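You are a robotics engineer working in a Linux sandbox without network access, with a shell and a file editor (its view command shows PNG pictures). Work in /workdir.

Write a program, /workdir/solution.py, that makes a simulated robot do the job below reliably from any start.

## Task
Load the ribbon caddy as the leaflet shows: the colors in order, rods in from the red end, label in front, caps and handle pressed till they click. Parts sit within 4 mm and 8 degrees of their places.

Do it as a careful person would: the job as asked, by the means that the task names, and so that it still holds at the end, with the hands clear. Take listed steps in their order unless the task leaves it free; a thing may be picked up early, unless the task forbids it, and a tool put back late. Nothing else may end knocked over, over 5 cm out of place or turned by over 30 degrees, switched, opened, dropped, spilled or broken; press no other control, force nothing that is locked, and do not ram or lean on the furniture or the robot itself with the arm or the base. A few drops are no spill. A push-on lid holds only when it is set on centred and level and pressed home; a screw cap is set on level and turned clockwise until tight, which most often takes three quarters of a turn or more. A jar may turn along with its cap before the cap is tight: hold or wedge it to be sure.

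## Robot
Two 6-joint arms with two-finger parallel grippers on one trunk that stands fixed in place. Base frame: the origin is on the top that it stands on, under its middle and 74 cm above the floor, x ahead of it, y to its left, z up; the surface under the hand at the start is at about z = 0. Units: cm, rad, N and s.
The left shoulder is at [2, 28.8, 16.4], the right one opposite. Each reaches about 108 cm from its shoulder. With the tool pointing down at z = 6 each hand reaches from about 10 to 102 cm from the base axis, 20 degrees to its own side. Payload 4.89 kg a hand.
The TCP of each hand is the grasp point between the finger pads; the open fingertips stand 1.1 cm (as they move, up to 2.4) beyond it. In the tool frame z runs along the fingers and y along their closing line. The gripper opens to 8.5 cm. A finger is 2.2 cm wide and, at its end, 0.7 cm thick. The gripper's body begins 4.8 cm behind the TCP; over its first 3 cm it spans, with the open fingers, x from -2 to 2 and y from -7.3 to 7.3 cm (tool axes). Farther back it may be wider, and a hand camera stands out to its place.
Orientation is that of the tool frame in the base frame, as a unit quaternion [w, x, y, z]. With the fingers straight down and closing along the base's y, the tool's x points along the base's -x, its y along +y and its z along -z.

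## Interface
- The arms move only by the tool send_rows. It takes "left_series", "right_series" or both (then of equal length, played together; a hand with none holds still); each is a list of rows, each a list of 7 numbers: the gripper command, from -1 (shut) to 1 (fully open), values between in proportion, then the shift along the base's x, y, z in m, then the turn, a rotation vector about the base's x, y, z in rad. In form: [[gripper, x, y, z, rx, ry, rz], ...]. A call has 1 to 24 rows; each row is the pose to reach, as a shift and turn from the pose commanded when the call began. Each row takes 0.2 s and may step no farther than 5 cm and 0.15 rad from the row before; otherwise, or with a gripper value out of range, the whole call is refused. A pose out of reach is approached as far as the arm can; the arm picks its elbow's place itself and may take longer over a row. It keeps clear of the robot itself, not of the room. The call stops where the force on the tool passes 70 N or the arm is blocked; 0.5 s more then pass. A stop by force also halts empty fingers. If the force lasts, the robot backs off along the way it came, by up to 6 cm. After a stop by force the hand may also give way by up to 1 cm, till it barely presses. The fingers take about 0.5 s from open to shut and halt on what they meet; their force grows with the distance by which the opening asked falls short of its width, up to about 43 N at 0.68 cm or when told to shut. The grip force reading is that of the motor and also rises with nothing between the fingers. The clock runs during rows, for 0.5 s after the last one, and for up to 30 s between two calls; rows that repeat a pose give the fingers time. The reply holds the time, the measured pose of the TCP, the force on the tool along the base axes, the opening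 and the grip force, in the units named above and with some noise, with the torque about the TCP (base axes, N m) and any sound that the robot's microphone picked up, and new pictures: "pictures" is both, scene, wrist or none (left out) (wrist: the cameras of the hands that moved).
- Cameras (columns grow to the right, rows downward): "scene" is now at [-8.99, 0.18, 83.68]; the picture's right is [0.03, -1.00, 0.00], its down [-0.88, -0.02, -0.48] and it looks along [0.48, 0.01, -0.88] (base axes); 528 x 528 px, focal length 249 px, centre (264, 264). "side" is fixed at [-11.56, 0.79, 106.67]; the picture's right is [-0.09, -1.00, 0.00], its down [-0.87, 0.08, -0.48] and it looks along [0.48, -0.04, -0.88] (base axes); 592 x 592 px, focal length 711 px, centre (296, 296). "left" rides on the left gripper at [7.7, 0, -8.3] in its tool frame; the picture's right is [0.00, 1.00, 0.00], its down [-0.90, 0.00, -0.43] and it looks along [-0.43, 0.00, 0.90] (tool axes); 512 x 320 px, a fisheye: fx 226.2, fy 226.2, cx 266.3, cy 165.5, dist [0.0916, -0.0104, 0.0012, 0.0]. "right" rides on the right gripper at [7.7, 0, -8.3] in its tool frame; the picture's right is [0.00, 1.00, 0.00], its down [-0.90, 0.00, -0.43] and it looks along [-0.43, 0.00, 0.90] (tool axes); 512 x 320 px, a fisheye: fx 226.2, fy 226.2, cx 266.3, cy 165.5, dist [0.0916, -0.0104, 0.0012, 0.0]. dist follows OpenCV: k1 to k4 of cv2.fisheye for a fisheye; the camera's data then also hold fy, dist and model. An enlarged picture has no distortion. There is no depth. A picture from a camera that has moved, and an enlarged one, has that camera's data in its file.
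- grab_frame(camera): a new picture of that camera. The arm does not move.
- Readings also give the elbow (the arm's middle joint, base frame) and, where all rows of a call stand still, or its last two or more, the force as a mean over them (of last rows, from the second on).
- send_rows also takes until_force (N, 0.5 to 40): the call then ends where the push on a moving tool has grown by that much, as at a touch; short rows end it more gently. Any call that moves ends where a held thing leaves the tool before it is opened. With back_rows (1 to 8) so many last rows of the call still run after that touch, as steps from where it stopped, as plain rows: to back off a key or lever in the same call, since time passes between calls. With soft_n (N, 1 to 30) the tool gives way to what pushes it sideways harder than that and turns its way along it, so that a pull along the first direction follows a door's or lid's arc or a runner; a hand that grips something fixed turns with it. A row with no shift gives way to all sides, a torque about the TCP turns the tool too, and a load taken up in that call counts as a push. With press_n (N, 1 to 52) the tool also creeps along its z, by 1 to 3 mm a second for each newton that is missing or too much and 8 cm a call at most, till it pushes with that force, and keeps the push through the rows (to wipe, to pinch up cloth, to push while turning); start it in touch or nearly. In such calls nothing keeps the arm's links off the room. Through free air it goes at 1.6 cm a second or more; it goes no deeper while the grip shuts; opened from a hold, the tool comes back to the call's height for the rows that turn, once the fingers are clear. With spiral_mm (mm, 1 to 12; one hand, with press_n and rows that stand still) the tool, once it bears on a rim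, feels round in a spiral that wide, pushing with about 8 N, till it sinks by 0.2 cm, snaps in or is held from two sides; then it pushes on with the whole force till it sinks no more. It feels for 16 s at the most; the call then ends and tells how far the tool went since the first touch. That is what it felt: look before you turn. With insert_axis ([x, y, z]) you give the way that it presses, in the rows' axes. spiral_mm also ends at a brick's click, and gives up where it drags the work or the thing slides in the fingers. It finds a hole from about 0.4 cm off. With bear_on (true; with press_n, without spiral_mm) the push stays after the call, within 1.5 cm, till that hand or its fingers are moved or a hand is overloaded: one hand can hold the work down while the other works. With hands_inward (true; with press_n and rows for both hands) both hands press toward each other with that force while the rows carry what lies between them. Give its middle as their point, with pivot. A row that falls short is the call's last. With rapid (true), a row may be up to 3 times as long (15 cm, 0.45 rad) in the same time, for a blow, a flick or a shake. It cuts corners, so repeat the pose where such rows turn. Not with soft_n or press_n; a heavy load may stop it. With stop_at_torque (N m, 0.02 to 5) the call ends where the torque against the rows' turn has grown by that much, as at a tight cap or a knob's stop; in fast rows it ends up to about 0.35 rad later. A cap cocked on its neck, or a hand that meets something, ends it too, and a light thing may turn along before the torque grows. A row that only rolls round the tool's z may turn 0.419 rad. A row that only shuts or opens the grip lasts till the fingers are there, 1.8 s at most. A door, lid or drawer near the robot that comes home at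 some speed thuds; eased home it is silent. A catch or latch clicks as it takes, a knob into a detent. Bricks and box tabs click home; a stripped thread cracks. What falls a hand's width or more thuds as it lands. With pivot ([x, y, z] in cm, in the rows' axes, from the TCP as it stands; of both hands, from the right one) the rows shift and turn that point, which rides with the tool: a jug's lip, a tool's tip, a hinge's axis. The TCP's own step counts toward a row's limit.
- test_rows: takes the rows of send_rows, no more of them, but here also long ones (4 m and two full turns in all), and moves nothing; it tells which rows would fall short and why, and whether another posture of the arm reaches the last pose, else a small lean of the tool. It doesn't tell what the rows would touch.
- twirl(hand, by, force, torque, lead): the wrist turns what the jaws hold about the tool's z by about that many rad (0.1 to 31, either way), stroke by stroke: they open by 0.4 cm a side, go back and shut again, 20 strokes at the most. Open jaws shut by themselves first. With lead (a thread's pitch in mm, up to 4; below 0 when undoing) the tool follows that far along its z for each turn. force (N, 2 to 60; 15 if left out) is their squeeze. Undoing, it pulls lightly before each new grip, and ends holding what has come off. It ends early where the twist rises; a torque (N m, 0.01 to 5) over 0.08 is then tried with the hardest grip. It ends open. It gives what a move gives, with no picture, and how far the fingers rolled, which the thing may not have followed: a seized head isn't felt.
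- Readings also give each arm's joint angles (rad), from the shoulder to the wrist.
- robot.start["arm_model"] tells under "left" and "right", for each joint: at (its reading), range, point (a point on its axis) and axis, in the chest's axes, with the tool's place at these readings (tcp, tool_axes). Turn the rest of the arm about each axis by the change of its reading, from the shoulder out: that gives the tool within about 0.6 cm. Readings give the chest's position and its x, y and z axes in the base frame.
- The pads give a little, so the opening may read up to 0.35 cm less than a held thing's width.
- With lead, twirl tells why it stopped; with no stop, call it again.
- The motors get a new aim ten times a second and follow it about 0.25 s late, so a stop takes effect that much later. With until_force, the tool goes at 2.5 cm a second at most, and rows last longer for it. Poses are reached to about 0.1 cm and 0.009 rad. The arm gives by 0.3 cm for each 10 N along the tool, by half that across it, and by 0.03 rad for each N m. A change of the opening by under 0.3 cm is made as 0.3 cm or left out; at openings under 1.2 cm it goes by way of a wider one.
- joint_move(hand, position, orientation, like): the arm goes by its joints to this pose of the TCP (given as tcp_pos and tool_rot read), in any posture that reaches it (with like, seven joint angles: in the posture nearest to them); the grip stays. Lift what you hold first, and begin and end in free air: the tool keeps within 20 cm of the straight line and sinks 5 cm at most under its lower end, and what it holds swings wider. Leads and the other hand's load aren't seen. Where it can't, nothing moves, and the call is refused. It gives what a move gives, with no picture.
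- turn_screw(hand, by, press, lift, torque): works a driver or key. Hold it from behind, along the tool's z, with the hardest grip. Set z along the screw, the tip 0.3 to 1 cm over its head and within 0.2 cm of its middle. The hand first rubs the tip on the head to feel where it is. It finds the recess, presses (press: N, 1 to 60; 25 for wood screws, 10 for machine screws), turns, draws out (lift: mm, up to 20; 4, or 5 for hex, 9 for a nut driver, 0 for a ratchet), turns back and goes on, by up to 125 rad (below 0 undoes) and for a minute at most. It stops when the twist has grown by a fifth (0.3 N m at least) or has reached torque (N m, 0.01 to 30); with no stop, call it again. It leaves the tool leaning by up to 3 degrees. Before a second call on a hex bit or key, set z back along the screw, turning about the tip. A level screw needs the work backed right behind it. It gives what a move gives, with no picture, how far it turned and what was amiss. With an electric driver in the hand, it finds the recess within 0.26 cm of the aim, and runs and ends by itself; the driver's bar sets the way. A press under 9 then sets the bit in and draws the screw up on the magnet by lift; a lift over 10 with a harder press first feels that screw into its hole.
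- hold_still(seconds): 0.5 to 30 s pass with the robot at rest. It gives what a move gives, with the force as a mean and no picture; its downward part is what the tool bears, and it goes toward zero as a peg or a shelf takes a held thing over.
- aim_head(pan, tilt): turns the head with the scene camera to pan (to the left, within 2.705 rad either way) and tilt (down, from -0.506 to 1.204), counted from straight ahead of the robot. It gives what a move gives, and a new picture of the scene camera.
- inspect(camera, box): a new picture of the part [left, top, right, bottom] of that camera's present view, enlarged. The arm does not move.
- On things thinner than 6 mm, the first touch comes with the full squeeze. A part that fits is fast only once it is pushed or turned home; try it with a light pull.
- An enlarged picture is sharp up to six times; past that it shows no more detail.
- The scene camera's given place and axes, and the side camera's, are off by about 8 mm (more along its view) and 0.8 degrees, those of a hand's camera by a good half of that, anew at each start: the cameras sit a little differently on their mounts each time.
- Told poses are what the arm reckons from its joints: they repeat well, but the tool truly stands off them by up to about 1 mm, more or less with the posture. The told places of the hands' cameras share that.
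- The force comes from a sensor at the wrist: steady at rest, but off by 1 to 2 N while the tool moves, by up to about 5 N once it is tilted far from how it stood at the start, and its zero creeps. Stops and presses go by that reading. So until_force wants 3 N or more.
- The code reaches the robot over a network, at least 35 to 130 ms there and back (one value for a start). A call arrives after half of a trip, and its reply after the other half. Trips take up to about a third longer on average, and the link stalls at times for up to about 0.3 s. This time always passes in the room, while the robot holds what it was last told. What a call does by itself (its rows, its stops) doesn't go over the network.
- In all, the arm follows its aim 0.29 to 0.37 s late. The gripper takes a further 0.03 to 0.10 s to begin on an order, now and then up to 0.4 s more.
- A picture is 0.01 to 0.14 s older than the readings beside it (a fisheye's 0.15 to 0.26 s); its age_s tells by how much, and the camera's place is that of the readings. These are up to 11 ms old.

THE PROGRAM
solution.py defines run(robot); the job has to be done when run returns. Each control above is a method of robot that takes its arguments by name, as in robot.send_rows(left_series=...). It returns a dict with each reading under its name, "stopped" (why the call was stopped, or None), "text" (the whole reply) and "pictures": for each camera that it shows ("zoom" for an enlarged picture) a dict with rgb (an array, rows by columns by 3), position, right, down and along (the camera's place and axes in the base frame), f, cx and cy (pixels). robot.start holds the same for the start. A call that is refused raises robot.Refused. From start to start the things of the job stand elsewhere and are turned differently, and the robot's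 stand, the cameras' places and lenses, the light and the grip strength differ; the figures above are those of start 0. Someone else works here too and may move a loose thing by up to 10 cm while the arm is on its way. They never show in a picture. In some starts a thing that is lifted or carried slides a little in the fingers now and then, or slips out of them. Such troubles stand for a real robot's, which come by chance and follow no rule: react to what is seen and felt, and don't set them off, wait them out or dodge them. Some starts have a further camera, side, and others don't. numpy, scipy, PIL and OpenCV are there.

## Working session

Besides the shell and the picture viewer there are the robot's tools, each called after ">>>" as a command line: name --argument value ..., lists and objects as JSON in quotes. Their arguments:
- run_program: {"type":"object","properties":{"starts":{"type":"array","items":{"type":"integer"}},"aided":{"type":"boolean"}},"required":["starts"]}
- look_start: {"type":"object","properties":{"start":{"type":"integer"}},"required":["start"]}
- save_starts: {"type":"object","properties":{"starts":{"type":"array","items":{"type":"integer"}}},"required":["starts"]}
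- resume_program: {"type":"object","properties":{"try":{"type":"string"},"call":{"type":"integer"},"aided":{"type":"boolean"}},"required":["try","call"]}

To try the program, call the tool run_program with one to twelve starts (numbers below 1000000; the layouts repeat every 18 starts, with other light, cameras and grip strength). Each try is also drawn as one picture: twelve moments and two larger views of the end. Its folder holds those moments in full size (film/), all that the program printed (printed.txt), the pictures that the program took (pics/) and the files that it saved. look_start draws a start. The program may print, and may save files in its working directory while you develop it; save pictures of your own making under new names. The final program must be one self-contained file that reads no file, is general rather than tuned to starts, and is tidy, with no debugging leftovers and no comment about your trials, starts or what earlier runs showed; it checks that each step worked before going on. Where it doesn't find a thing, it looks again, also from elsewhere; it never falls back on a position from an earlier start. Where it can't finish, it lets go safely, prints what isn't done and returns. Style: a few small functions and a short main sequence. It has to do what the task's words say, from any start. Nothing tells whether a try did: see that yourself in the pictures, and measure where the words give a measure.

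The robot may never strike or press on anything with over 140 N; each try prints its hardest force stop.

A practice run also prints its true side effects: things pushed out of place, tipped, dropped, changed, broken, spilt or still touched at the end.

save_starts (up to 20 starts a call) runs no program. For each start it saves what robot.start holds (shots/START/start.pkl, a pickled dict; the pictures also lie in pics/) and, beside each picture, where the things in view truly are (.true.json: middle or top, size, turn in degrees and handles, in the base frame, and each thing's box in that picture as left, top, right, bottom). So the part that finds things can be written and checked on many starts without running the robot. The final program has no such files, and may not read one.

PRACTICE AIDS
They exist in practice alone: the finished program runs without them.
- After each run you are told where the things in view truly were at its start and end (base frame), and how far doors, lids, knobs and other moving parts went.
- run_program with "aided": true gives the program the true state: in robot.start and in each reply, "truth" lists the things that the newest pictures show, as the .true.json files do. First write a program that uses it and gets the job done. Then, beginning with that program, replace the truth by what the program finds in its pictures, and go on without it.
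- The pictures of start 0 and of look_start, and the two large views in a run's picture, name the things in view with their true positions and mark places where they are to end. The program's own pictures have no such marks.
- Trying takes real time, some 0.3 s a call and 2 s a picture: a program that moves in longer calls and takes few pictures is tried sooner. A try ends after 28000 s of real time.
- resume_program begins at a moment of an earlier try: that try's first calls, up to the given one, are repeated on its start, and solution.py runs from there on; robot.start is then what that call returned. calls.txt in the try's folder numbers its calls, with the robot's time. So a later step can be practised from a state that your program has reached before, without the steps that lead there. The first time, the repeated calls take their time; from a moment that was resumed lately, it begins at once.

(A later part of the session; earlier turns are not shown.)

```bash
cd /workdir && sed -n 1440,1780p solution.py
```

```text
    with or_put_back(bench, hand):
        caddy = sight_rod(hand)
        seat = pointing(caddy[:3, 1], (hand.pose @ hand.grip)[:3, 0], on_row(caddy, row, ROD_HOME)[0][:3, 3])
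        try:
            thread(hand, helper, seat, on_row(helper.caddy, row, WALL_OUT)[0])
        except Trouble:
            hand.move(seat @ shift(-23 * Z) @ inv(hand.grip), stride=1)
            raise
        finally:
            helper.back_off(5)
    hand.release(2.9)
    hand.back_off(5)
    check_seat(hand, rod, ROD_HEAD, seat)


# ---------------------------------------------------------------- caps

def cap_grips(hand, pose):
    """The ways to take a cap: aslant, so that a quarter turn of the left hand lays it level, or to tip or move it."""
    yaws = sorted(range(-135, 136, 15), key=lambda yaw: abs(yaw - 30))
    sites = [placed(attitude(-yaw * hand.side, 0), pose[:3, 3]) for yaw in yaws]
    if pose[2, 2] > 0.7:
        yield from (Grip(pinch(site, -50, 2, 0.5), 2, 3.2) for site in sites if hand.side > 0)
        choices = itertools.product((40, 0), sites)
    elif pose[2, 2] < -0.7:
        choices = itertools.product((40, -50, 0), sites)
    else:
        along_it = pointing(-Z, pose[:3, 2], pose[:3, 3])
        turns = [(40, 0), (-50, 180), (0, 0), (0, 180), (40, 180), (-50, 0)]
        turns += itertools.product((0, 40, -50), (90, -90))
        choices = [(lean, along_it @ turn(Z, yaw)) for lean, yaw in turns]
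    for lean, site in choices:
        inside = np.array([0.14 * np.sign(lean), 0, fingertip(2) - (0.02 if lean else 0.55)])
        width = 1.6 if abs(site[:3, 1] @ pose[:3, 2]) > 0.7 else 2
        yield Grip(site @ turn(Y, -lean) @ shift(-inside), width, width + 1.1, True)


def take_cap(bench, cap):
    """Takes a cap aslant with the left hand as it stands on its mouth. Any other is first tipped or moved."""
    for _ in range(5):
        hand = take(bench, cap, cap_grips, bench.left)
        lean = round(angle(hand.picked_at[:3, 0], Z) - 90, -1)
        if hand is bench.left and lean == -50 and (hand.picked_at @ hand.grip)[2, 2] > 0.7:
            return
        leans = [other for other in (lean - 90, lean, lean + 90) if abs(other) <= 50]
        choices = [attitude(yaw, other) for yaw in (-90, 90, 0) for other in leans]
        choices.sort(key=lambda axes: axes[1, 2] * hand.side / 10 - (axes @ hand.grip)[:3, 2] @ (Z + Y / 2))
        lay_down(bench, hand, *choices)
    raise Trouble("a cap does not stand right")


def sight_cap(hand):
    """Looks at the held cap end on and corrects how high it sits between the fingers."""
    cap = hand.pose @ hand.grip
    view = hand.look(cap[:3, 3], 7)
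    seen = best(fit(CAP, [view], cap @ shift(offset * Y), [0.03, 0.1, 0.05, 0.01, 0.001, 0.001], (4, 3, 2))
                for offset in np.arange(-0.72, 0.73, 0.06))
    if seen.quality < 0.33:
        raise Trouble("the cap is not clear in the hand")
    hand.grip = inv(hand.pose) @ seen.pose


def slip_on(bench, hand, row):
    """Puts the held cap on a rod's end; gives the pose of that end."""
    hand.grip = pointing(hand.grip[:3, 2], Y, hand.grip[:3, 3])
    stubs = on_row(shift(-0.07 * Z) @ hand.caddy, row, ROD_HOME + ROD_TIP)
    aloft = shift([0, -2.7, 2.5]) @ inv(hand.grip)
    stub = bench.travel(hand, *(stub @ aloft for stub in stubs), onward=(0, -2, -2.7)) @ inv(aloft)
    stub = locate(ROD_STUB, hand.look(stub[:3, 3], 4), stub, 0.25).pose
    hand.move(stub @ shift(2 * Z) @ inv(hand.grip))
    with or_put_back(bench, hand):
        try:
            sight_cap(hand)
            goals = [stub @ shift(aside) @ inv(hand.grip) for aside in around(0.2, 2)]
            feel_in(hand, goals[:13], -hand.grip[:3, 2], 0.2, 4, 0.6)
        except Trouble:
            hand.move(stub @ shift(2.5 * Z) @ inv(hand.grip))
            raise
    return stub


def seat_cap(bench, cap):
    hand, helper, row = bench.left, bench.right, sum(other.seated for other in bench.caps)
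    relocate(bench, hand)
    take_cap(bench, cap)
    brace(bench, helper, row, WALL_OUT + 1.65, 0)
    try:
        clicks, stub = bench.clicks, slip_on(bench, hand, row)
        ways = {hand: -stub[:3, 2], helper: stub[:3, 2]}
        press(bench, ways, 26)
        hand.release(3)
        hand.back_off(4)
        if bench.clicks == clicks:
            check_seat(hand, cap, CAP, stub)
            brace(bench, hand, row, WALL_OUT + 1.9, 0)
            press(bench, ways, 40)
            hand.back_off(4)
        cap.pose, cap.seated = stub, True
    finally:
        helper.back_off(4)
    if bench.clicks == clicks:
        print("Not done: a cap is on, but it did not click.")


# ---------------------------------------------------------------- handle

def crosswise(hand, pose):
    """The sites on a part that lies along its y from which the hand reaches down and closes across it."""
    ends = sorted((pose[:3, 1], -pose[:3, 1]), key=lambda end: -end[1] * hand.side)
    return [pointing(-Z, end, pose[:3, 3]) for end in ends]


def handle_grips(hand, pose):
    """The ways to take the handle, the fingertips above the mat: by its middle or, in a tight spot, near an end."""
    middle_rolls = (0, 10, -10) if pose[2, 3] > MAT_TOP + 0.3 else (0,)
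    for offset, opening, rolls in ((0, 2.6, middle_rolls), (6.5, 2.1, (0, 3, -3))):
        for roll, site in itertools.product(rolls, crosswise(hand, pose)):
            depth = pose[2, 3] - MAT_TOP - 0.1 - abs(roll) / 35
            yield Grip(pinch(site @ shift(-offset * X) @ turn(X, roll), 0, 1.6, depth), 1.6, opening)


def turn_over(bench, giver, heading):
    """Gives the handle a quarter turn about its length by passing it to the other hand, and lays it down.

    With heading -1 it is laid down end for end, so that the next quarter turn goes on the same way round.
    """
    rolled = turn(X, -45 * giver.side) @ DOWN
    bench.park(bench.other(giver))
    bench.travel(giver, *(bench.caddy @ shift([x, 0, z]) @ rolled for x in (4, 8) for z in (18, 22)), margin=2)
    site = placed(turn(X, 90 * giver.side) @ giver.pose, apply(giver.pose, [5.5, 0, giver.grip[2, 3]]))
    taker = pass_on(bench, giver, Grip(pinch(site, 0, 1.6, 0.45), 1.55, 3.2))
    taker.load.upside_down = False
    lay_down(bench, taker, attitude(-90 * heading * taker.side, 0))


def take_handle(bench, handle):
    """Takes the upright handle from straight above. Where it can't be had so, it is first turned or moved."""
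    for _ in range(5):
        hand = take(bench, handle, handle_grips)
        on_its_side = hand.fingers(0) < 1.5
        if on_its_side or handle.upside_down:
            turn_over(bench, hand, 1 if on_its_side else -1)
        elif angle(hand.picked_at[:3, 2], -Z) > 3 or abs(hand.grip[0, 3]) > 1:
            set_down(bench, hand, elsewhere=True)
        else:
            hand.grip = pointing(-Z, Y, hand.grip[:3, 3])
            return hand
    raise Trouble("the handle does not lie right")


def bring_over(bench, hand, spot):
    """Brings the held part above its opening at a spot of the caddy, if it can facing as it lay; gives its seat."""
    bench.park(bench.other(hand))
    aloft = shift(4 * Z) @ inv(hand.grip)
    yaws = (0, 180) if (hand.picked_at @ hand.grip)[1, 1] > 0 else (180, 0)
    goals = (hand.caddy @ shift(spot) @ turn(Z, yaw) @ aloft for yaw in yaws)
    return bench.travel(hand, *goals, onward=-4 * Z) @ inv(aloft)


def seat_handle(bench, handle):
    """Presses the handle into its notches. Where it goes down without a click, it is upside down."""
    bench.park(bench.left)
    relocate(bench, bench.right)
    hand, clicks = take_handle(bench, handle), bench.clicks
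    with or_put_back(bench, hand):
        seat = bring_over(bench, hand, [0, 0, NOTCH_FLOOR + 0.7])
        check_load(hand, 0.003)
        goals = [seat @ shift(aside + 0.6 * Z) @ inv(hand.grip) for aside in around(0.2, 2)]
        feel_in(hand, goals, -hand.grip[:3, 2], 0.25, 7, 0.9)
        press(bench, {hand: -Z}, 22)
        if bench.clicks == clicks:
            hand.wiggle_down(22, 3)
        if bench.clicks == clicks:
            press(bench, {hand: -Z}, 32)
        if bench.clicks == clicks:
            handle.upside_down = (inv(seat) @ hand.pose @ hand.grip)[2, 3] < 0.2
            hand.lift(4)
            raise Trouble("the handle does not click")
    hand.release(3)
    handle.pose, handle.seated = seat, True
    hand.lift(5)


# ---------------------------------------------------------------- label

def face_grips(hand, pose):
    """The ways to take the label out of its stand."""
    for lean, site in itertools.product((0, 15, -15), crosswise(hand, pose @ shift(1.7 * Z))):
        yield Grip(pinch(site, lean, 0.2, 1.7), 0.2, 2)


def end_grips(pose):
    """The ways to take a loose label by its ends: from its top where it stands, else by reaching past its face."""
    up, upper_face = pose[:3, 2], pose[:3, 0] * np.sign(pose[2, 0])
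    if up[2] > 0.7:
        top = pointing(-up, upper_face, apply(pose, 1.7 * Z))
        for site, yaw in itertools.product((top, top @ turn(Y, -22) @ shift(1.15 * X)), (0, 180)):
            yield Grip(pinch(site @ turn(Z, yaw), 0, 5.6, 1.3), 5.6, 6.6)
    elif upper_face[2] > 0.5:
        for share, end in itertools.product((0, 1), (-1, 1)):
            site = pointing(-upper_face, end * up, pose[:3, 3] - 0.7 * up[2] * up)
            lean = share * (90 - angle(end * up, Z))
            yield Grip(pinch(site, lean, 5.6, 0.25), 5.6, 6.6, makeshift=end > 0 or lean < -10, skimming=True)


def take_label(bench, label):
    """Takes the label so that its foot points along the fingers. One that lay flat is handed over for that."""
    def grips(hand, pose):
        return face_grips(hand, pose) if label.kind is LABELS else end_grips(pose)

    for _ in range(3):
        hand = take(bench, label, grips, bench.right)
        foot = -hand.grip[:3, 2]
        if foot[2] > 0.7:
            return hand
        if foot[0] > 0.7 and foot[2] < 0.2:
            bench.park(bench.other(hand))
            return hand_over(bench, hand, X, 0.2, -0.1)
        lay_down(bench, hand, attitude(90 * hand.side, 0), attitude(-90 * hand.side, 0))
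    raise Trouble("the label does not lie right")


def feel_label(bench, hand, label, seat):
    """Feels with the shut fingers whether the label's top is at its height. One that isn't counts as lost."""
    hand.width, top = 0, hand.caddy @ shift([SLOT_X - 0.2, 0, LABEL_Z + 1.7 + fingertip(0)])
    start = bench.travel(hand, *(top @ shift(2 * Z) @ attitude(yaw * hand.side, 0) for yaw in (0, -25, 25)))
    height = hand.push(shift(-2.8 * Z) @ start, 3.5) - 0.7
    hand.lift(5)
    if abs(height) > 0.25:
        label.pose = None
        raise Trouble("the label is not in its holder")
    label.pose, label.seated = seat, True


def seat_label(bench, label):
    bench.park(bench.left)
    relocate(bench, bench.right)
    hand = take_label(bench, label)
    seat = bring_over(bench, hand, [SLOT_X, 0, LABEL_Z])
    if hand.held_width > 3:
        check_load(hand, 0.003)
    hand.move(*(seat @ shift(height * Z) @ inv(hand.grip) for height in (4, 2.1)))
    hand.wiggle_down(6, 4)
    if (inv(seat) @ hand.pose @ hand.grip)[2, 3] > 0.9:
        hand.lift(3)
        lay_down(bench, hand, placed(hand.pose, 0 * Z))
        raise Trouble("the label does not go in")
    hand.release(hand.held_width + 1.1)
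    hand.lift(4)
    feel_label(bench, hand, label, seat)


# ---------------------------------------------------------------- the job

# A picture that makes no sense ends a step like any other trouble.
MISHAPS = Trouble, ValueError, cv2.error


def take_stock(bench):
    """Finds the caddy, sets up both hands' cameras on it and looks the mat over."""
    find_caddy(bench)
    for hand in bench.hands:
        bench.park(hand)
    for hand in bench.hands:
        calibrate(bench, hand)
        for x, y in NEAR_TILES:
            tile = apply(bench.caddy, [x, y, 2])
            if nearer_hand(bench, tile) is hand:
                survey(bench, tile, [REELS, CAPS, LABELS] if y else [RODS, HANDLES])
        bench.park(hand)
    bench.rods.sort(key=lambda rod: 0 if rod.pose is None else -rod.pose[0, 3])
    for rod in bench.rods:
        if rod.pose is not None:
            bench.fixtures += moved(ROD_STANDS, inv(bench.caddy) @ pointing(rod.pose[:3, 2], Z, rod.pose[:3, 3]))


def seat_one(bench, step, parts):
    """Seats one of these like parts: one that is held, else the one that has been tried least."""
    waiting = [part for part in parts if not part.seated]
    if waiting:
        part = min(waiting, key=lambda part: (not bench.holder(part), part.tries))
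        part.tries += 1
        step(bench, part)


def recover(bench):
    """After a mishap: notes what has left the fingers, takes the hands clear and finds the caddy again."""
    for hand in bench.hands:
        hand.check_hold()
    if bench.right.caddy is not None:
        for hand in bench.hands:
            with contextlib.suppress(Trouble):
                bench.park(hand)
        with contextlib.suppress(Trouble):
            relocate(bench, bench.right)
            bench.park(bench.right)


def persist(bench, step, *arguments):
    """Does a step, and begins it anew where it goes wrong."""
    for _ in range(6):
        try:
            return step(bench, *arguments)
        except MISHAPS as trouble:
            print(f"Trying again: {trouble}.")
            recover(bench)
    raise Trouble("a step failed six times")


def withdraw(bench):
    """Sets down whatever is still held, if need be right where the hand is, and takes the hands clear."""
    for hand in bench.hands:
        with contextlib.suppress(Trouble):
            if hand.load:
                set_down(bench, hand)
        with contextlib.suppress(Trouble):
            if hand.load:
                hand.put_down()
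            bench.park(hand)


def run(robot):
    bench = Bench(robot)
    try:
        persist(bench, take_stock)
        for reel in bench.reels:
            persist(bench, seat_one, seat_reel, [reel])
        for step, parts in ((seat_rod, bench.rods), (seat_cap, bench.caps),
                            (seat_handle, [bench.handle]), (seat_label, [bench.label])):
            for _ in parts:
                persist(bench, seat_one, step, parts)
    except MISHAPS as trouble:
        print(f"Stopped: {trouble}. Not done: {', '.join(part.name for part in bench.parts if not part.seated)}.")
    if bench.caddy is not None:
        withdraw(bench)
```

>>> run_program --starts '[600,601,602,603,604,605,606,607,608,609,610,611]' --aided false

```text
start 600: the program ran to its end; ended at 1378 s after 837 calls; force stops 0; side effects: none; picture: runs/060_start600/film.png
truly, at the start (base frame, cm): purple satin reel middle [31.5, -8.6, 1.7], turned 94.0 degrees; blue satin reel middle [31.2, 31.5, 1.7], turned 147.0 degrees; green satin reel middle [17.2, -15.3, 1.4], turned 79.0 degrees; yellow satin reel middle [42.0, 28.8, 1.7], turned -90.0 degrees; black satin reel middle [42.7, -6.7, 1.7], turned -109.0 degrees; white satin reel middle [31.0, 41.1, 1.7], turned 65.0 degrees; pink satin reel middle [46.0, -15.1, 1.7], turned 169.0 degrees; red satin reel middle [41.6, 37.2, 1.7], turned -143.0 degrees; orange satin reel middle [31.4, -20.1, 1.6], turned 93.0 degrees; brown satin reel middle [19.9, 41.8, 1.7], turned -176.0 degrees; red headed rod middle [23.6, 12.1, 2.4], turned -180.0 degrees; red headed rod middle [20.0, 12.1, 2.4], turned -180.0 degrees; caddy label middle [23.0, -5.2, 2.8], turned -90.0 degrees; white rod cap middle [24.5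, 28.5, 1.6], turned 57.0 degrees; white rod cap middle [24.7, 33.3, 1.6], turned -150.0 degrees; caddy handle middle [44.7, 12.3, 1.5], turned -90.0 degrees
truly, at the end (base frame, cm): purple satin reel middle [38.2, 18.9, 4.6], turned -180.0 degrees; blue satin reel middle [38.2, 15.6, 4.6], turned -180.0 degrees; green satin reel middle [38.2, 12.3, 4.6], turned -180.0 degrees; yellow satin reel middle [38.2, 9.0, 4.6], turned -180.0 degrees; black satin reel middle [38.2, 5.7, 4.6], turned -180.0 degrees; white satin reel middle [30.6, 18.9, 4.6], turned 0.0 degrees; pink satin reel middle [30.6, 15.6, 4.6], turned -180.0 degrees; red satin reel middle [30.6, 12.3, 4.6], turned -180.0 degrees; orange satin reel middle [30.6, 9.0, 4.6], turned -180.0 degrees; brown satin reel middle [30.6, 5.7, 4.6], turned 0.0 degrees; red headed rod middle [30.6, 12.0, 4.5], turned -180.0 degrees; red headed rod middle [38.2, 12.1, 4.5], turned -180.0 degrees; caddy label middle [23.0, -5.2, 2.8], turned -90.0 degrees; white rod cap middle [28.6, 23.3, 1.9], turned -17.0 degrees; white rod cap middle [38.2, 23.1, 4.5], turned -180.0 degrees; caddy handle middle [44.7, 12.3, 1.5], turned -90.0 degrees
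Trying again: there is no free way to grip the brown reel.
Trying again: the rod is not clear in the hand.
Trying again: the left hand was stopped: stopped in row 11 (left hand): the held thing left the tool; the commanded pose is now the measured one.
Trying again: there is no free way to grip the cap.
Trying again: the cap is nowhere to be seen.
Trying again: the cap is nowhere to be seen.
Trying again: the cap is nowhere to be seen.
Trying again: there is no free way to grip the cap.
Stopped: a step failed six times. Not done: cap, handle, label.

start 601: the program ran to its end; ended at 1044 s after 597 calls; force stops 0; side effects: none; picture: runs/060_start601/film.png
truly, at the start (base frame, cm): purple satin reel middle [33.0, -14.7, 1.7], turned -90.0 degrees; blue satin reel middle [33.0, 19.3, 1.7], turned -90.0 degrees; green satin reel middle [17.9, -26.0, 1.6], turned -68.0 degrees; yellow satin reel middle [42.1, 20.5, 1.7], turned -93.0 degrees; black satin reel middle [43.8, -17.1, 1.7], turned -115.0 degrees; white satin reel middle [31.6, 35.2, 1.5], turned -64.0 degrees; pink satin reel middle [42.9, -31.5, 1.4], turned -26.0 degrees; red satin reel middle [41.4, 31.9, 1.7], turned 105.0 degrees; orange satin reel middle [27.7, -26.6, 1.7], turned 132.0 degrees; brown satin reel middle [20.8, 27.3, 1.7], turned -169.0 degrees; red headed rod middle [23.6, 2.1, 2.4], turned -180.0 degrees; red headed rod middle [20.0, 2.1, 2.4], turned -180.0 degrees; caddy label middle [23.0, -15.2, 2.8], turned -90.0 degrees; white rod cap middle [24.0, 16.5, 1.6], turned 88.0 degrees; white rod cap middle [24.4, 21.6, 1.6], turned -26.0 degrees; caddy handle middle [44.7, 2.3, 1.5], turned -90.0 degrees
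truly, at the end (base frame, cm): purple satin reel middle [38.4, 8.9, 4.6], turned 2.0 degrees; blue satin reel middle [38.5, 5.5, 4.6], turned -178.0 degrees; green satin reel middle [38.6, 2.3, 4.6], turned -178.0 degrees; yellow satin reel middle [38.7, -1.1, 4.6], turned -178.0 degrees; black satin reel middle [38.8, -4.3, 4.6], turned -178.0 degrees; white satin reel middle [30.8, 8.7, 4.6], turned 2.0 degrees; pink satin reel middle [30.9, 5.3, 4.6], turned 2.0 degrees; red satin reel middle [31.0, 2.0, 4.6], turned 2.0 degrees; orange satin reel middle [31.1, -1.3, 4.6], turned -178.0 degrees; brown satin reel middle [31.2, -4.6, 4.6], turned 2.0 degrees; red headed rod middle [38.6, 2.1, 4.5], turned -178.0 degrees; red headed rod middle [31.1, 1.8, 4.5], turned -178.0 degrees; caddy label middle [27.0, 1.9, 2.9], turned -88.0 degrees; white rod cap middle [30.7, 12.8, 4.5], turned 2.0 degrees; white rod cap middle [38.3, 13.1, 4.5], turned -178.0 degrees; caddy handle middle [34.8, 2.2, 10.7], turned -88.0 degrees

start 602: the program ran to its end; ended at 1084 s after 606 calls; force stops 0; side effects: none; picture: runs/060_start602/film.png
truly, at the start (base frame, cm): purple satin reel middle [33.9, -15.5, 1.7], turned -128.0 degrees; blue satin reel middle [31.0, 21.2, 1.7], turned -95.0 degrees; green satin reel middle [21.9, -31.0, 1.4], turned -150.0 degrees; yellow satin reel middle [38.2, 19.7, 1.7], turned -13.0 degrees; black satin reel middle [44.6, -11.5, 1.7], turned -85.0 degrees; white satin reel middle [48.3, 27.5, 1.4], turned -97.0 degrees; pink satin reel middle [45.1, -28.4, 1.7], turned 165.0 degrees; red satin reel middle [23.6, 34.0, 1.7], turned -73.0 degrees; orange satin reel middle [16.9, -22.5, 1.4], turned 178.0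 degrees; brown satin reel middle [30.6, 29.9, 1.7], turned -86.0 degrees; red headed rod middle [23.6, 2.1, 2.4], turned -180.0 degrees; red headed rod middle [20.0, 2.1, 2.4], turned -180.0 degrees; caddy label middle [23.0, -15.2, 2.8], turned -90.0 degrees; white rod cap middle [23.0, 17.3, 1.6], turned -90.0 degrees; white rod cap middle [23.0, 21.8, 1.6], turned -90.0 degrees; caddy handle middle [44.7, 2.3, 1.5], turned -90.0 degrees
truly, at the end (base frame, cm): purple satin reel middle [38.5, 9.1, 4.6], turned -180.0 degrees; blue satin reel middle [38.5, 5.8, 4.6], turned -180.0 degrees; green satin reel middle [38.5, 2.5, 4.6], turned 0.0 degrees; yellow satin reel middle [38.5, -0.8, 4.6], turned 0.0 degrees; black satin reel middle [38.5, -4.0, 4.6], turned 0.0 degrees; white satin reel middle [30.9, 9.2, 4.6], turned -180.0 degrees; pink satin reel middle [30.9, 5.9, 4.6], turned -180.0 degrees; red satin reel middle [30.9, 2.5, 4.6], turned 0.0 degrees; orange satin reel middle [30.9, -0.8, 4.6], turned 0.0 degrees; brown satin reel middle [30.9, -4.1, 4.6], turned -180.0 degrees; red headed rod middle [38.4, 2.3, 4.5], turned -180.0 degrees; red headed rod middle [30.9, 2.3, 4.5], turned -180.0 degrees; caddy label middle [26.9, 2.5, 2.9], turned -90.0 degrees; white rod cap middle [38.4, 13.3, 4.5], turned -180.0 degrees; white rod cap middle [30.9, 13.3, 4.5], turned -180.0 degrees; caddy handle middle [34.7, 2.5, 10.7], turned -90.0 degrees

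start 603: the program ran to its end; ended at 1081 s after 625 calls; force stops 0; side effects: none; picture: runs/060_start603/film.png
truly, at the start (base frame, cm): purple satin reel middle [34.8, -17.4, 1.7], turned -169.0 degrees; blue satin reel middle [33.0, 19.3, 1.7], turned -90.0 degrees; green satin reel middle [24.3, -28.9, 1.7], turned -14.0 degrees; yellow satin reel middle [39.8, 17.7, 1.7], turned -89.0 degrees; black satin reel middle [42.0, -14.2, 1.7], turned -90.0 degrees; white satin reel middle [27.5, 32.3, 1.7], turned 105.0 degrees; pink satin reel middle [16.6, -29.7, 1.4], turned 99.0 degrees; red satin reel middle [16.5, 22.5, 1.3], turned 6.0 degrees; orange satin reel middle [32.5, -24.7, 1.7], turned -90.0 degrees; brown satin reel middle [19.6, 35.0, 1.5], turned 146.0 degrees; red headed rod middle [23.6, 2.1, 2.4], turned -180.0 degrees; red headed rod middle [20.0, 2.1, 2.4], turned -180.0 degrees; caddy label middle [23.0, -15.2, 2.8], turned -90.0 degrees; white rod cap middle [23.0, 17.3, 1.6], turned -90.0 degrees; white rod cap middle [23.0, 21.8, 1.6], turned -90.0 degrees; caddy handle middle [44.7, 2.3, 1.5], turned -90.0 degrees
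truly, at the end (base frame, cm): purple satin reel middle [38.8, 8.9, 4.6], turned -180.0 degrees; blue satin reel middle [38.8, 5.6, 4.6], turned -180.0 degrees; green satin reel middle [38.9, 2.3, 4.6], turned 0.0 degrees; yellow satin reel middle [38.9, -1.0, 4.6], turned -180.0 degrees; black satin reel middle [38.9, -4.4, 4.6], turned 0.0 degrees; white satin reel middle [31.2, 8.9, 4.6], turned -180.0 degrees; pink satin reel middle [31.2, 5.6, 4.6], turned 0.0 degrees; red satin reel middle [31.3, 2.3, 4.6], turned -180.0 degrees; orange satin reel middle [31.3, -1.0, 4.6], turned 0.0 degrees; brown satin reel middle [31.3, -4.4, 4.6], turned 0.0 degrees; red headed rod middle [38.8, 2.0, 4.5], turned -180.0 degrees; red headed rod middle [31.3, 2.0, 4.5], turned -180.0 degrees; caddy label middle [27.2, 2.3, 2.9], turned -90.0 degrees; white rod cap middle [31.3, 13.1, 4.5], turned -180.0 degrees; white rod cap middle [38.8, 13.1, 4.5], turned -180.0 degrees; caddy handle middle [35.1, 2.3, 10.7], turned -90.0 degrees

start 604: the program ran to its end; ended at 1081 s after 633 calls; force stops 0; side effects: none; picture: runs/060_start604/film.png
truly, at the start (base frame, cm): purple satin reel middle [35.8, -15.3, 1.7], turned -109.0 degrees; blue satin reel middle [31.6, 20.7, 1.7], turned -56.0 degrees; green satin reel middle [27.1, -28.2, 1.7], turned 32.0 degrees; yellow satin reel middle [39.6, 23.5, 1.7], turned 90.0 degrees; black satin reel middle [44.9, -16.4, 1.7], turned -9.0 degrees; white satin reel middle [31.0, 36.3, 1.3], turned 82.0 degrees; pink satin reel middle [48.1, -24.4, 1.4], turned 125.0 degrees; red satin reel middle [41.8, 34.9, 1.6], turned 7.0 degrees; orange satin reel middle [16.5, -16.0, 1.3], turned 120.0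 degrees; brown satin reel middle [18.0, 31.1, 1.6], turned -49.0 degrees; red headed rod middle [23.6, 2.1, 2.4], turned -180.0 degrees; red headed rod middle [20.0, 2.1, 2.4], turned -180.0 degrees; caddy label middle [23.0, -15.2, 2.8], turned -90.0 degrees; white rod cap middle [23.6, 15.9, 1.6], turned -91.0 degrees; white rod cap middle [23.0, 21.8, 1.6], turned -90.0 degrees; caddy handle middle [44.7, 2.3, 1.5], turned -90.0 degrees
truly, at the end (base frame, cm): purple satin reel middle [38.7, 8.9, 4.6], turned 180.0 degrees; blue satin reel middle [38.7, 5.7, 4.6], turned 0.0 degrees; green satin reel middle [38.7, 2.4, 4.6], turned 0.0 degrees; yellow satin reel middle [38.7, -0.9, 4.6], turned 0.0 degrees; black satin reel middle [38.7, -4.2, 4.6], turned 0.0 degrees; white satin reel middle [31.1, 9.0, 4.6], turned 0.0 degrees; pink satin reel middle [31.1, 5.7, 4.6], turned 180.0 degrees; red satin reel middle [31.1, 2.4, 4.6], turned 0.0 degrees; orange satin reel middle [31.1, -0.9, 4.6], turned 180.0 degrees; brown satin reel middle [31.1, -4.2, 4.6], turned 0.0 degrees; red headed rod middle [38.7, 2.1, 4.5], turned 180.0 degrees; red headed rod middle [31.1, 2.2, 4.5], turned 180.0 degrees; caddy label middle [27.1, 2.5, 2.9], turned -90.0 degrees; white rod cap middle [38.7, 13.2, 4.5], turned 180.0 degrees; white rod cap middle [31.2, 13.2, 4.5], turned 180.0 degrees; caddy handle middle [34.9, 2.4, 10.7], turned -90.0 degrees
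Trying again: the left hand missed the blue reel.

start 605: the program ran to its end; ended at 1109 s after 624 calls; force stops 0; side effects: none; picture: runs/060_start605/film.png
truly, at the start (base frame, cm): purple satin reel middle [32.2, -18.2, 1.7], turned -97.0 degrees; blue satin reel middle [34.2, 19.5, 1.7], turned 83.0 degrees; green satin reel middle [18.8, -21.6, 1.7], turned -85.0 degrees; yellow satin reel middle [42.0, 18.8, 1.7], turned -90.0 degrees; black satin reel middle [39.8, -16.7, 1.7], turned 118.0 degrees; white satin reel middle [17.7, 33.2, 1.5], turned -135.0 degrees; pink satin reel middle [41.5, -24.2, 1.7], turned -90.0 degrees; red satin reel middle [40.6, 31.6, 1.7], turned -59.0 degrees; orange satin reel middle [19.5, -31.1, 1.4], turned -5.0 degrees; brown satin reel middle [16.9, 20.5, 1.4], turned 58.0 degrees; red headed rod middle [23.6, 2.1, 2.4], turned -180.0 degrees; red headed rod middle [20.0, 2.1, 2.4], turned -180.0 degrees; caddy label middle [23.0, -15.2, 2.8], turned -90.0 degrees; white rod cap middle [23.0, 17.3, 1.6], turned -90.0 degrees; white rod cap middle [23.0, 21.8, 1.6], turned -90.0 degrees; caddy handle middle [44.7, 2.3, 1.5], turned -90.0 degrees
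truly, at the end (base frame, cm): purple satin reel middle [38.7, 8.9, 4.6], turned 0.0 degrees; blue satin reel middle [38.7, 5.7, 4.6], turned 0.0 degrees; green satin reel middle [38.7, 2.3, 4.6], turned 0.0 degrees; yellow satin reel middle [38.8, -0.9, 4.6], turned -180.0 degrees; black satin reel middle [38.8, -4.3, 4.6], turned -180.0 degrees; white satin reel middle [31.1, 8.9, 4.6], turned 0.0 degrees; pink satin reel middle [31.1, 5.6, 4.6], turned 0.0 degrees; red satin reel middle [31.2, 2.3, 4.6], turned -2.0 degrees; orange satin reel middle [31.2, -1.0, 4.6], turned -180.0 degrees; brown satin reel middle [31.2, -4.3, 4.6], turned -180.0 degrees; red headed rod middle [38.7, 2.1, 4.5], turned -180.0 degrees; red headed rod middle [31.1, 2.1, 4.5], turned -180.0 degrees; caddy label middle [27.1, 2.3, 2.9], turned -90.0 degrees; white rod cap middle [31.0, 13.1, 4.5], turned -180.0 degrees; white rod cap middle [38.6, 13.2, 4.5], turned -180.0 degrees; caddy handle middle [34.9, 2.3, 10.7], turned -90.0 degrees
Trying again: the right hand was stopped: stopped in row 3 (right hand): the held thing left the tool; the commanded pose is now the measured one.

start 606: the program ran to its end; ended at 1017 s after 601 calls; force stops 0; side effects: none; picture: runs/060_start606/film.png
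truly, at the start (base frame, cm): purple satin reel middle [34.1, -13.8, 1.7], turned -81.0 degrees; blue satin reel middle [33.0, 19.3, 1.7], turned -90.0 degrees; green satin reel middle [24.3, -28.0, 1.7], turned 96.0 degrees; yellow satin reel middle [42.0, 18.8, 1.7], turned -90.0 degrees; black satin reel middle [44.2, -14.4, 1.7], turned 166.0 degrees; white satin reel middle [26.3, 36.3, 1.3], turned 51.0 degrees; pink satin reel middle [44.3, -22.1, 1.7], turned -96.0 degrees; red satin reel middle [16.5, 26.2, 1.4], turned -92.0 degrees; orange satin reel middle [34.2, -23.8, 1.7], turned -170.0 degrees; brown satin reel middle [41.3, 26.5, 1.7], turned 76.0 degrees; red headed rod middle [23.6, 2.1, 2.4], turned -180.0 degrees; red headed rod middle [20.0, 2.1, 2.4], turned -180.0 degrees; caddy label middle [23.0, -15.2, 2.8], turned -90.0 degrees; white rod cap middle [23.0, 17.3, 1.6], turned -90.0 degrees; white rod cap middle [23.0, 21.8, 1.6], turned -90.0 degrees; caddy handle middle [44.7, 2.3, 1.5], turned -90.0 degrees
truly, at the end (base frame, cm): purple satin reel middle [38.7, 9.0, 4.6], turned 0.0 degrees; blue satin reel middle [38.7, 5.7, 4.6], turned -180.0 degrees; green satin reel middle [38.7, 2.4, 4.6], turned 0.0 degrees; yellow satin reel middle [38.7, -0.9, 4.6], turned -180.0 degrees; black satin reel middle [38.8, -4.2, 4.6], turned -180.0 degrees; white satin reel middle [31.1, 9.0, 4.6], turned 0.0 degrees; pink satin reel middle [31.1, 5.7, 4.6], turned 0.0 degrees; red satin reel middle [31.1, 2.4, 4.6], turned 0.0 degrees; orange satin reel middle [31.1, -0.9, 4.6], turned -180.0 degrees; brown satin reel middle [31.2, -4.2, 4.6], turned 0.0 degrees; red headed rod middle [38.7, 2.2, 4.5], turned -180.0 degrees; red headed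 rod middle [31.2, 2.2, 4.5], turned -180.0 degrees; caddy label middle [27.1, 2.4, 2.9], turned -90.0 degrees; white rod cap middle [31.2, 13.2, 4.5], turned -180.0 degrees; white rod cap middle [38.6, 13.2, 4.5], turned -180.0 degrees; caddy handle middle [34.9, 2.4, 10.7], turned -90.0 degrees

start 607: the program ran to its end; ended at 1164 s after 667 calls; force stops 0; side effects: none; picture: runs/060_start607/film.png
truly, at the start (base frame, cm): purple satin reel middle [33.0, -24.7, 1.7], turned -90.0 degrees; blue satin reel middle [35.3, 8.5, 1.7], turned -171.0 degrees; green satin reel middle [17.4, -35.0, 1.5], turned -78.0 degrees; yellow satin reel middle [45.1, 10.7, 1.7], turned -95.0 degrees; black satin reel middle [42.0, -24.2, 1.7], turned -90.0 degrees; white satin reel middle [32.5, 16.3, 1.7], turned -21.0 degrees; pink satin reel middle [42.4, -40.5, 1.5], turned -63.0 degrees; red satin reel middle [44.1, 21.2, 1.7], turned -52.0 degrees; orange satin reel middle [40.6, -32.3, 1.7], turned 67.0 degrees; brown satin reel middle [17.0, 25.6, 1.3], turned 22.0 degrees; red headed rod middle [23.6, -7.9, 2.4], turned -180.0 degrees; red headed rod middle [20.0, -7.9, 2.4], turned -180.0 degrees; caddy label middle [23.0, -25.2, 2.8], turned -90.0 degrees; white rod cap middle [23.0, 7.3, 1.6], turned -90.0 degrees; white rod cap middle [23.0, 11.8, 1.6], turned -90.0 degrees; caddy handle middle [47.7, -8.2, 0.8], turned -93.0 degrees
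truly, at the end (base frame, cm): purple satin reel middle [38.6, -1.0, 4.6], turned 0.0 degrees; blue satin reel middle [38.6, -4.4, 4.6], turned -180.0 degrees; green satin reel middle [38.6, -7.6, 4.6], turned -180.0 degrees; yellow satin reel middle [38.6, -10.9, 4.6], turned -180.0 degrees; black satin reel middle [38.6, -14.2, 4.6], turned 0.0 degrees; white satin reel middle [31.0, -1.0, 4.6], turned 0.0 degrees; pink satin reel middle [31.0, -4.4, 4.6], turned 0.0 degrees; red satin reel middle [31.0, -7.7, 4.6], turned -1.0 degrees; orange satin reel middle [31.0, -10.9, 4.6], turned 0.0 degrees; brown satin reel middle [31.0, -14.3, 4.6], turned -180.0 degrees; red headed rod middle [38.5, -7.9, 4.5], turned -180.0 degrees; red headed rod middle [31.0, -7.9, 4.5], turned -180.0 degrees; caddy label middle [27.0, -7.7, 2.9], turned -90.0 degrees; white rod cap middle [38.5, 3.2, 4.5], turned -180.0 degrees; white rod cap middle [30.9, 3.1, 4.5], turned -180.0 degrees; caddy handle middle [34.8, -7.7, 10.7], turned -90.0 degrees
Trying again: there is no free way to grip the green reel.
Trying again: the left hand met something on its way to the blue reel.

start 608: the program ran to its end; ended at 1028 s after 594 calls; force stops 0; side effects: none; picture: runs/060_start608/film.png
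truly, at the start (base frame, cm): purple satin reel middle [29.5, -14.6, 1.7], turned -31.0 degrees; blue satin reel middle [33.0, 19.3, 1.7], turned -90.0 degrees; green satin reel middle [23.6, -22.5, 1.7], turned 0.0 degrees; yellow satin reel middle [43.6, 21.5, 1.7], turned 8.0 degrees; black satin reel middle [40.7, -17.8, 1.7], turned 0.0 degrees; white satin reel middle [36.1, 32.9, 1.7], turned 105.0 degrees; pink satin reel middle [39.9, -31.2, 1.4], turned 176.0 degrees; red satin reel middle [43.7, 31.6, 1.7], turned -109.0 degrees; orange satin reel middle [48.1, -27.0, 1.4], turned 109.0 degrees; brown satin reel middle [19.5, 33.2, 1.7], turned 64.0 degrees; red headed rod middle [23.6, 2.1, 2.4], turned -180.0 degrees; red headed rod middle [20.0, 2.1, 2.4], turned -180.0 degrees; caddy label middle [23.0, -15.2, 2.8], turned -90.0 degrees; white rod cap middle [23.0, 17.3, 1.6], turned -90.0 degrees; white rod cap middle [23.0, 21.8, 1.6], turned -90.0 degrees; caddy handle middle [44.7, 2.3, 1.5], turned -90.0 degrees
truly, at the end (base frame, cm): purple satin reel middle [38.0, 8.7, 4.6], turned 2.0 degrees; blue satin reel middle [38.1, 5.4, 4.6], turned -178.0 degrees; green satin reel middle [38.3, 2.1, 4.6], turned 2.0 degrees; yellow satin reel middle [38.4, -1.2, 4.6], turned 2.0 degrees; black satin reel middle [38.5, -4.4, 4.6], turned 2.0 degrees; white satin reel middle [30.4, 8.5, 4.6], turned 2.0 degrees; pink satin reel middle [30.6, 5.1, 4.6], turned -178.0 degrees; red satin reel middle [30.7, 1.8, 4.6], turned -178.0 degrees; orange satin reel middle [30.8, -1.4, 4.6], turned -178.0 degrees; brown satin reel middle [30.9, -4.7, 4.6], turned -178.0 degrees; red headed rod middle [38.2, 1.9, 4.5], turned -178.0 degrees; red headed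 rod middle [30.7, 1.6, 4.5], turned -178.0 degrees; caddy label middle [26.7, 1.8, 2.9], turned -88.0 degrees; white rod cap middle [37.9, 12.9, 4.5], turned -178.0 degrees; white rod cap middle [30.3, 12.7, 4.5], turned -178.0 degrees; caddy handle middle [34.5, 2.0, 10.7], turned -88.0 degrees

start 609: the program ran to its end; ended at 1068 s after 680 calls; force stops 0; side effects: none; picture: runs/060_start609/film.png
truly, at the start (base frame, cm): purple satin reel middle [31.3, -12.4, 1.7], turned 69.0 degrees; blue satin reel middle [30.2, 19.9, 1.7], turned 55.0 degrees; green satin reel middle [16.5, -29.0, 1.3], turned -116.0 degrees; yellow satin reel middle [43.2, 23.9, 1.7], turned 3.0 degrees; black satin reel middle [42.9, -17.2, 1.7], turned 27.0 degrees; white satin reel middle [34.2, 29.8, 1.7], turned -15.0 degrees; pink satin reel middle [34.3, -31.6, 1.4], turned 79.0 degrees; red satin reel middle [45.5, 36.2, 1.4], turned 153.0 degrees; orange satin reel middle [58.1, -25.5, 0.9], turned -49.0 degrees; brown satin reel middle [21.6, 32.3, 1.7], turned -81.0 degrees; red headed rod middle [23.6, 2.1, 2.4], turned -180.0 degrees; red headed rod middle [20.0, 2.1, 2.4], turned -180.0 degrees; caddy label middle [23.0, -15.2, 2.8], turned -90.0 degrees; white rod cap middle [23.0, 17.3, 1.6], turned -90.0 degrees; white rod cap middle [23.0, 21.8, 1.6], turned -90.0 degrees; caddy handle middle [44.7, 2.3, 1.5], turned -90.0 degrees
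truly, at the end (base frame, cm): purple satin reel middle [38.6, 9.1, 4.6], turned 0.0 degrees; blue satin reel middle [38.6, 5.8, 4.6], turned 0.0 degrees; green satin reel middle [38.6, 2.5, 4.6], turned 0.0 degrees; yellow satin reel middle [38.6, -0.8, 4.6], turned 0.0 degrees; black satin reel middle [38.6, -4.1, 4.6], turned 0.0 degrees; white satin reel middle [31.0, 9.1, 4.6], turned 0.0 degrees; pink satin reel middle [31.0, 5.8, 4.6], turned -180.0 degrees; red satin reel middle [31.0, 2.5, 4.6], turned -180.0 degrees; orange satin reel middle [31.0, -0.8, 4.6], turned 0.0 degrees; brown satin reel middle [31.0, -4.1, 4.6], turned 0.0 degrees; red headed rod middle [38.5, 2.3, 4.5], turned -180.0 degrees; red headed rod middle [31.1, 2.3, 4.5], turned -180.0 degrees; caddy label middle [27.0, 2.5, 2.9], turned -90.0 degrees; white rod cap middle [38.5, 13.3, 4.5], turned -180.0 degrees; white rod cap middle [31.0, 13.3, 4.5], turned -180.0 degrees; caddy handle middle [34.8, 2.5, 10.7], turned -90.0 degrees
Trying again: the right hand missed the black reel.

start 610: the program ran to its end; ended at 1179 s after 690 calls; force stops 0; side effects: none; picture: runs/060_start610/film.png
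truly, at the start (base frame, cm): purple satin reel middle [32.4, -18.1, 1.7], turned -102.0 degrees; blue satin reel middle [32.7, 17.8, 1.7], turned -70.0 degrees; green satin reel middle [20.6, -29.1, 1.7], turned -87.0 degrees; yellow satin reel middle [44.3, 20.6, 1.7], turned 59.0 degrees; black satin reel middle [42.0, -14.2, 1.7], turned -90.0 degrees; white satin reel middle [32.0, 32.8, 1.7], turned 39.0 degrees; pink satin reel middle [47.6, -25.3, 1.5], turned -88.0 degrees; red satin reel middle [40.9, 33.8, 1.7], turned 52.0 degrees; orange satin reel middle [40.4, -21.3, 1.7], turned 166.0 degrees; brown satin reel middle [16.4, 19.7, 1.3], turned 120.0 degrees; red headed rod middle [23.6, 2.1, 2.4], turned -180.0 degrees; red headed rod middle [20.0, 2.1, 2.4], turned -180.0 degrees; caddy label middle [23.0, -15.2, 2.8], turned -90.0 degrees; white rod cap middle [23.0, 17.3, 1.6], turned -90.0 degrees; white rod cap middle [24.4, 23.0, 1.6], turned -29.0 degrees; caddy handle middle [44.7, 2.3, 1.5], turned -90.0 degrees
truly, at the end (base frame, cm): purple satin reel middle [38.8, 9.0, 4.6], turned 0.0 degrees; blue satin reel middle [38.8, 5.6, 4.6], turned 180.0 degrees; green satin reel middle [38.8, 2.3, 4.6], turned 180.0 degrees; yellow satin reel middle [38.8, -1.0, 4.6], turned 0.0 degrees; black satin reel middle [38.8, -4.3, 4.6], turned 0.0 degrees; white satin reel middle [31.2, 9.0, 4.6], turned 0.0 degrees; pink satin reel middle [31.2, 5.6, 4.6], turned 0.0 degrees; red satin reel middle [31.2, 2.3, 4.6], turned 0.0 degrees; orange satin reel middle [31.2, -1.0, 4.6], turned 180.0 degrees; brown satin reel middle [31.2, -4.3, 4.6], turned 0.0 degrees; red headed rod middle [38.7, 2.1, 4.5], turned 180.0 degrees; red headed rod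 middle [31.2, 2.1, 4.5], turned 180.0 degrees; caddy label middle [27.2, 2.3, 2.9], turned -90.0 degrees; white rod cap middle [31.3, 13.1, 4.5], turned 180.0 degrees; white rod cap middle [38.7, 13.1, 4.5], turned 180.0 degrees; caddy handle middle [35.0, 2.3, 10.7], turned -90.0 degrees
Trying again: the cap is not clear in the hand.

start 611: the program ran to its end; ended at 1096 s after 631 calls; force stops 0; side effects: none; picture: runs/060_start611/film.png
truly, at the start (base frame, cm): purple satin reel middle [33.0, -14.7, 1.7], turned -90.0 degrees; blue satin reel middle [30.8, 21.0, 1.7], turned -156.0 degrees; green satin reel middle [22.4, -30.5, 1.5], turned -135.0 degrees; yellow satin reel middle [42.0, 18.8, 1.7], turned -90.0 degrees; black satin reel middle [39.7, -12.0, 1.7], turned -98.0 degrees; white satin reel middle [32.6, 34.2, 1.7], turned 149.0 degrees; pink satin reel middle [48.4, -24.3, 1.4], turned 177.0 degrees; red satin reel middle [47.7, 33.2, 1.4], turned -4.0 degrees; orange satin reel middle [32.1, -22.1, 1.7], turned 7.0 degrees; brown satin reel middle [44.1, 26.0, 1.7], turned 17.0 degrees; red headed rod middle [23.6, 2.1, 2.4], turned -180.0 degrees; red headed rod middle [20.0, 2.1, 2.4], turned -180.0 degrees; caddy label middle [23.0, -15.2, 2.8], turned -90.0 degrees; white rod cap middle [23.0, 17.3, 1.6], turned -90.0 degrees; white rod cap middle [23.0, 21.8, 1.6], turned -90.0 degrees; caddy handle middle [44.7, 2.3, 1.5], turned -90.0 degrees
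truly, at the end (base frame, cm): purple satin reel middle [38.8, 9.5, 4.6], turned 0.0 degrees; blue satin reel middle [38.8, 6.2, 4.6], turned -180.0 degrees; green satin reel middle [38.8, 2.9, 4.6], turned 0.0 degrees; yellow satin reel middle [38.8, -0.4, 4.6], turned -180.0 degrees; black satin reel middle [38.8, -3.7, 4.6], turned 0.0 degrees; white satin reel middle [31.2, 9.5, 4.6], turned -180.0 degrees; pink satin reel middle [31.2, 6.2, 4.6], turned -180.0 degrees; red satin reel middle [31.2, 2.9, 4.6], turned -1.0 degrees; orange satin reel middle [31.2, -0.4, 4.6], turned 0.0 degrees; brown satin reel middle [31.2, -3.7, 4.6], turned 0.0 degrees; red headed rod middle [38.7, 2.7, 4.5], turned -180.0 degrees; red headed rod middle [31.3, 2.7, 4.5], turned -180.0 degrees; caddy label middle [27.2, 2.9, 2.9], turned -90.0 degrees; white rod cap middle [38.7, 13.7, 4.5], turned -180.0 degrees; white rod cap middle [31.2, 13.7, 4.5], turned -180.0 degrees; caddy handle middle [35.0, 2.9, 10.7], turned -90.0 degrees
Trying again: the right hand missed the black reel.
```

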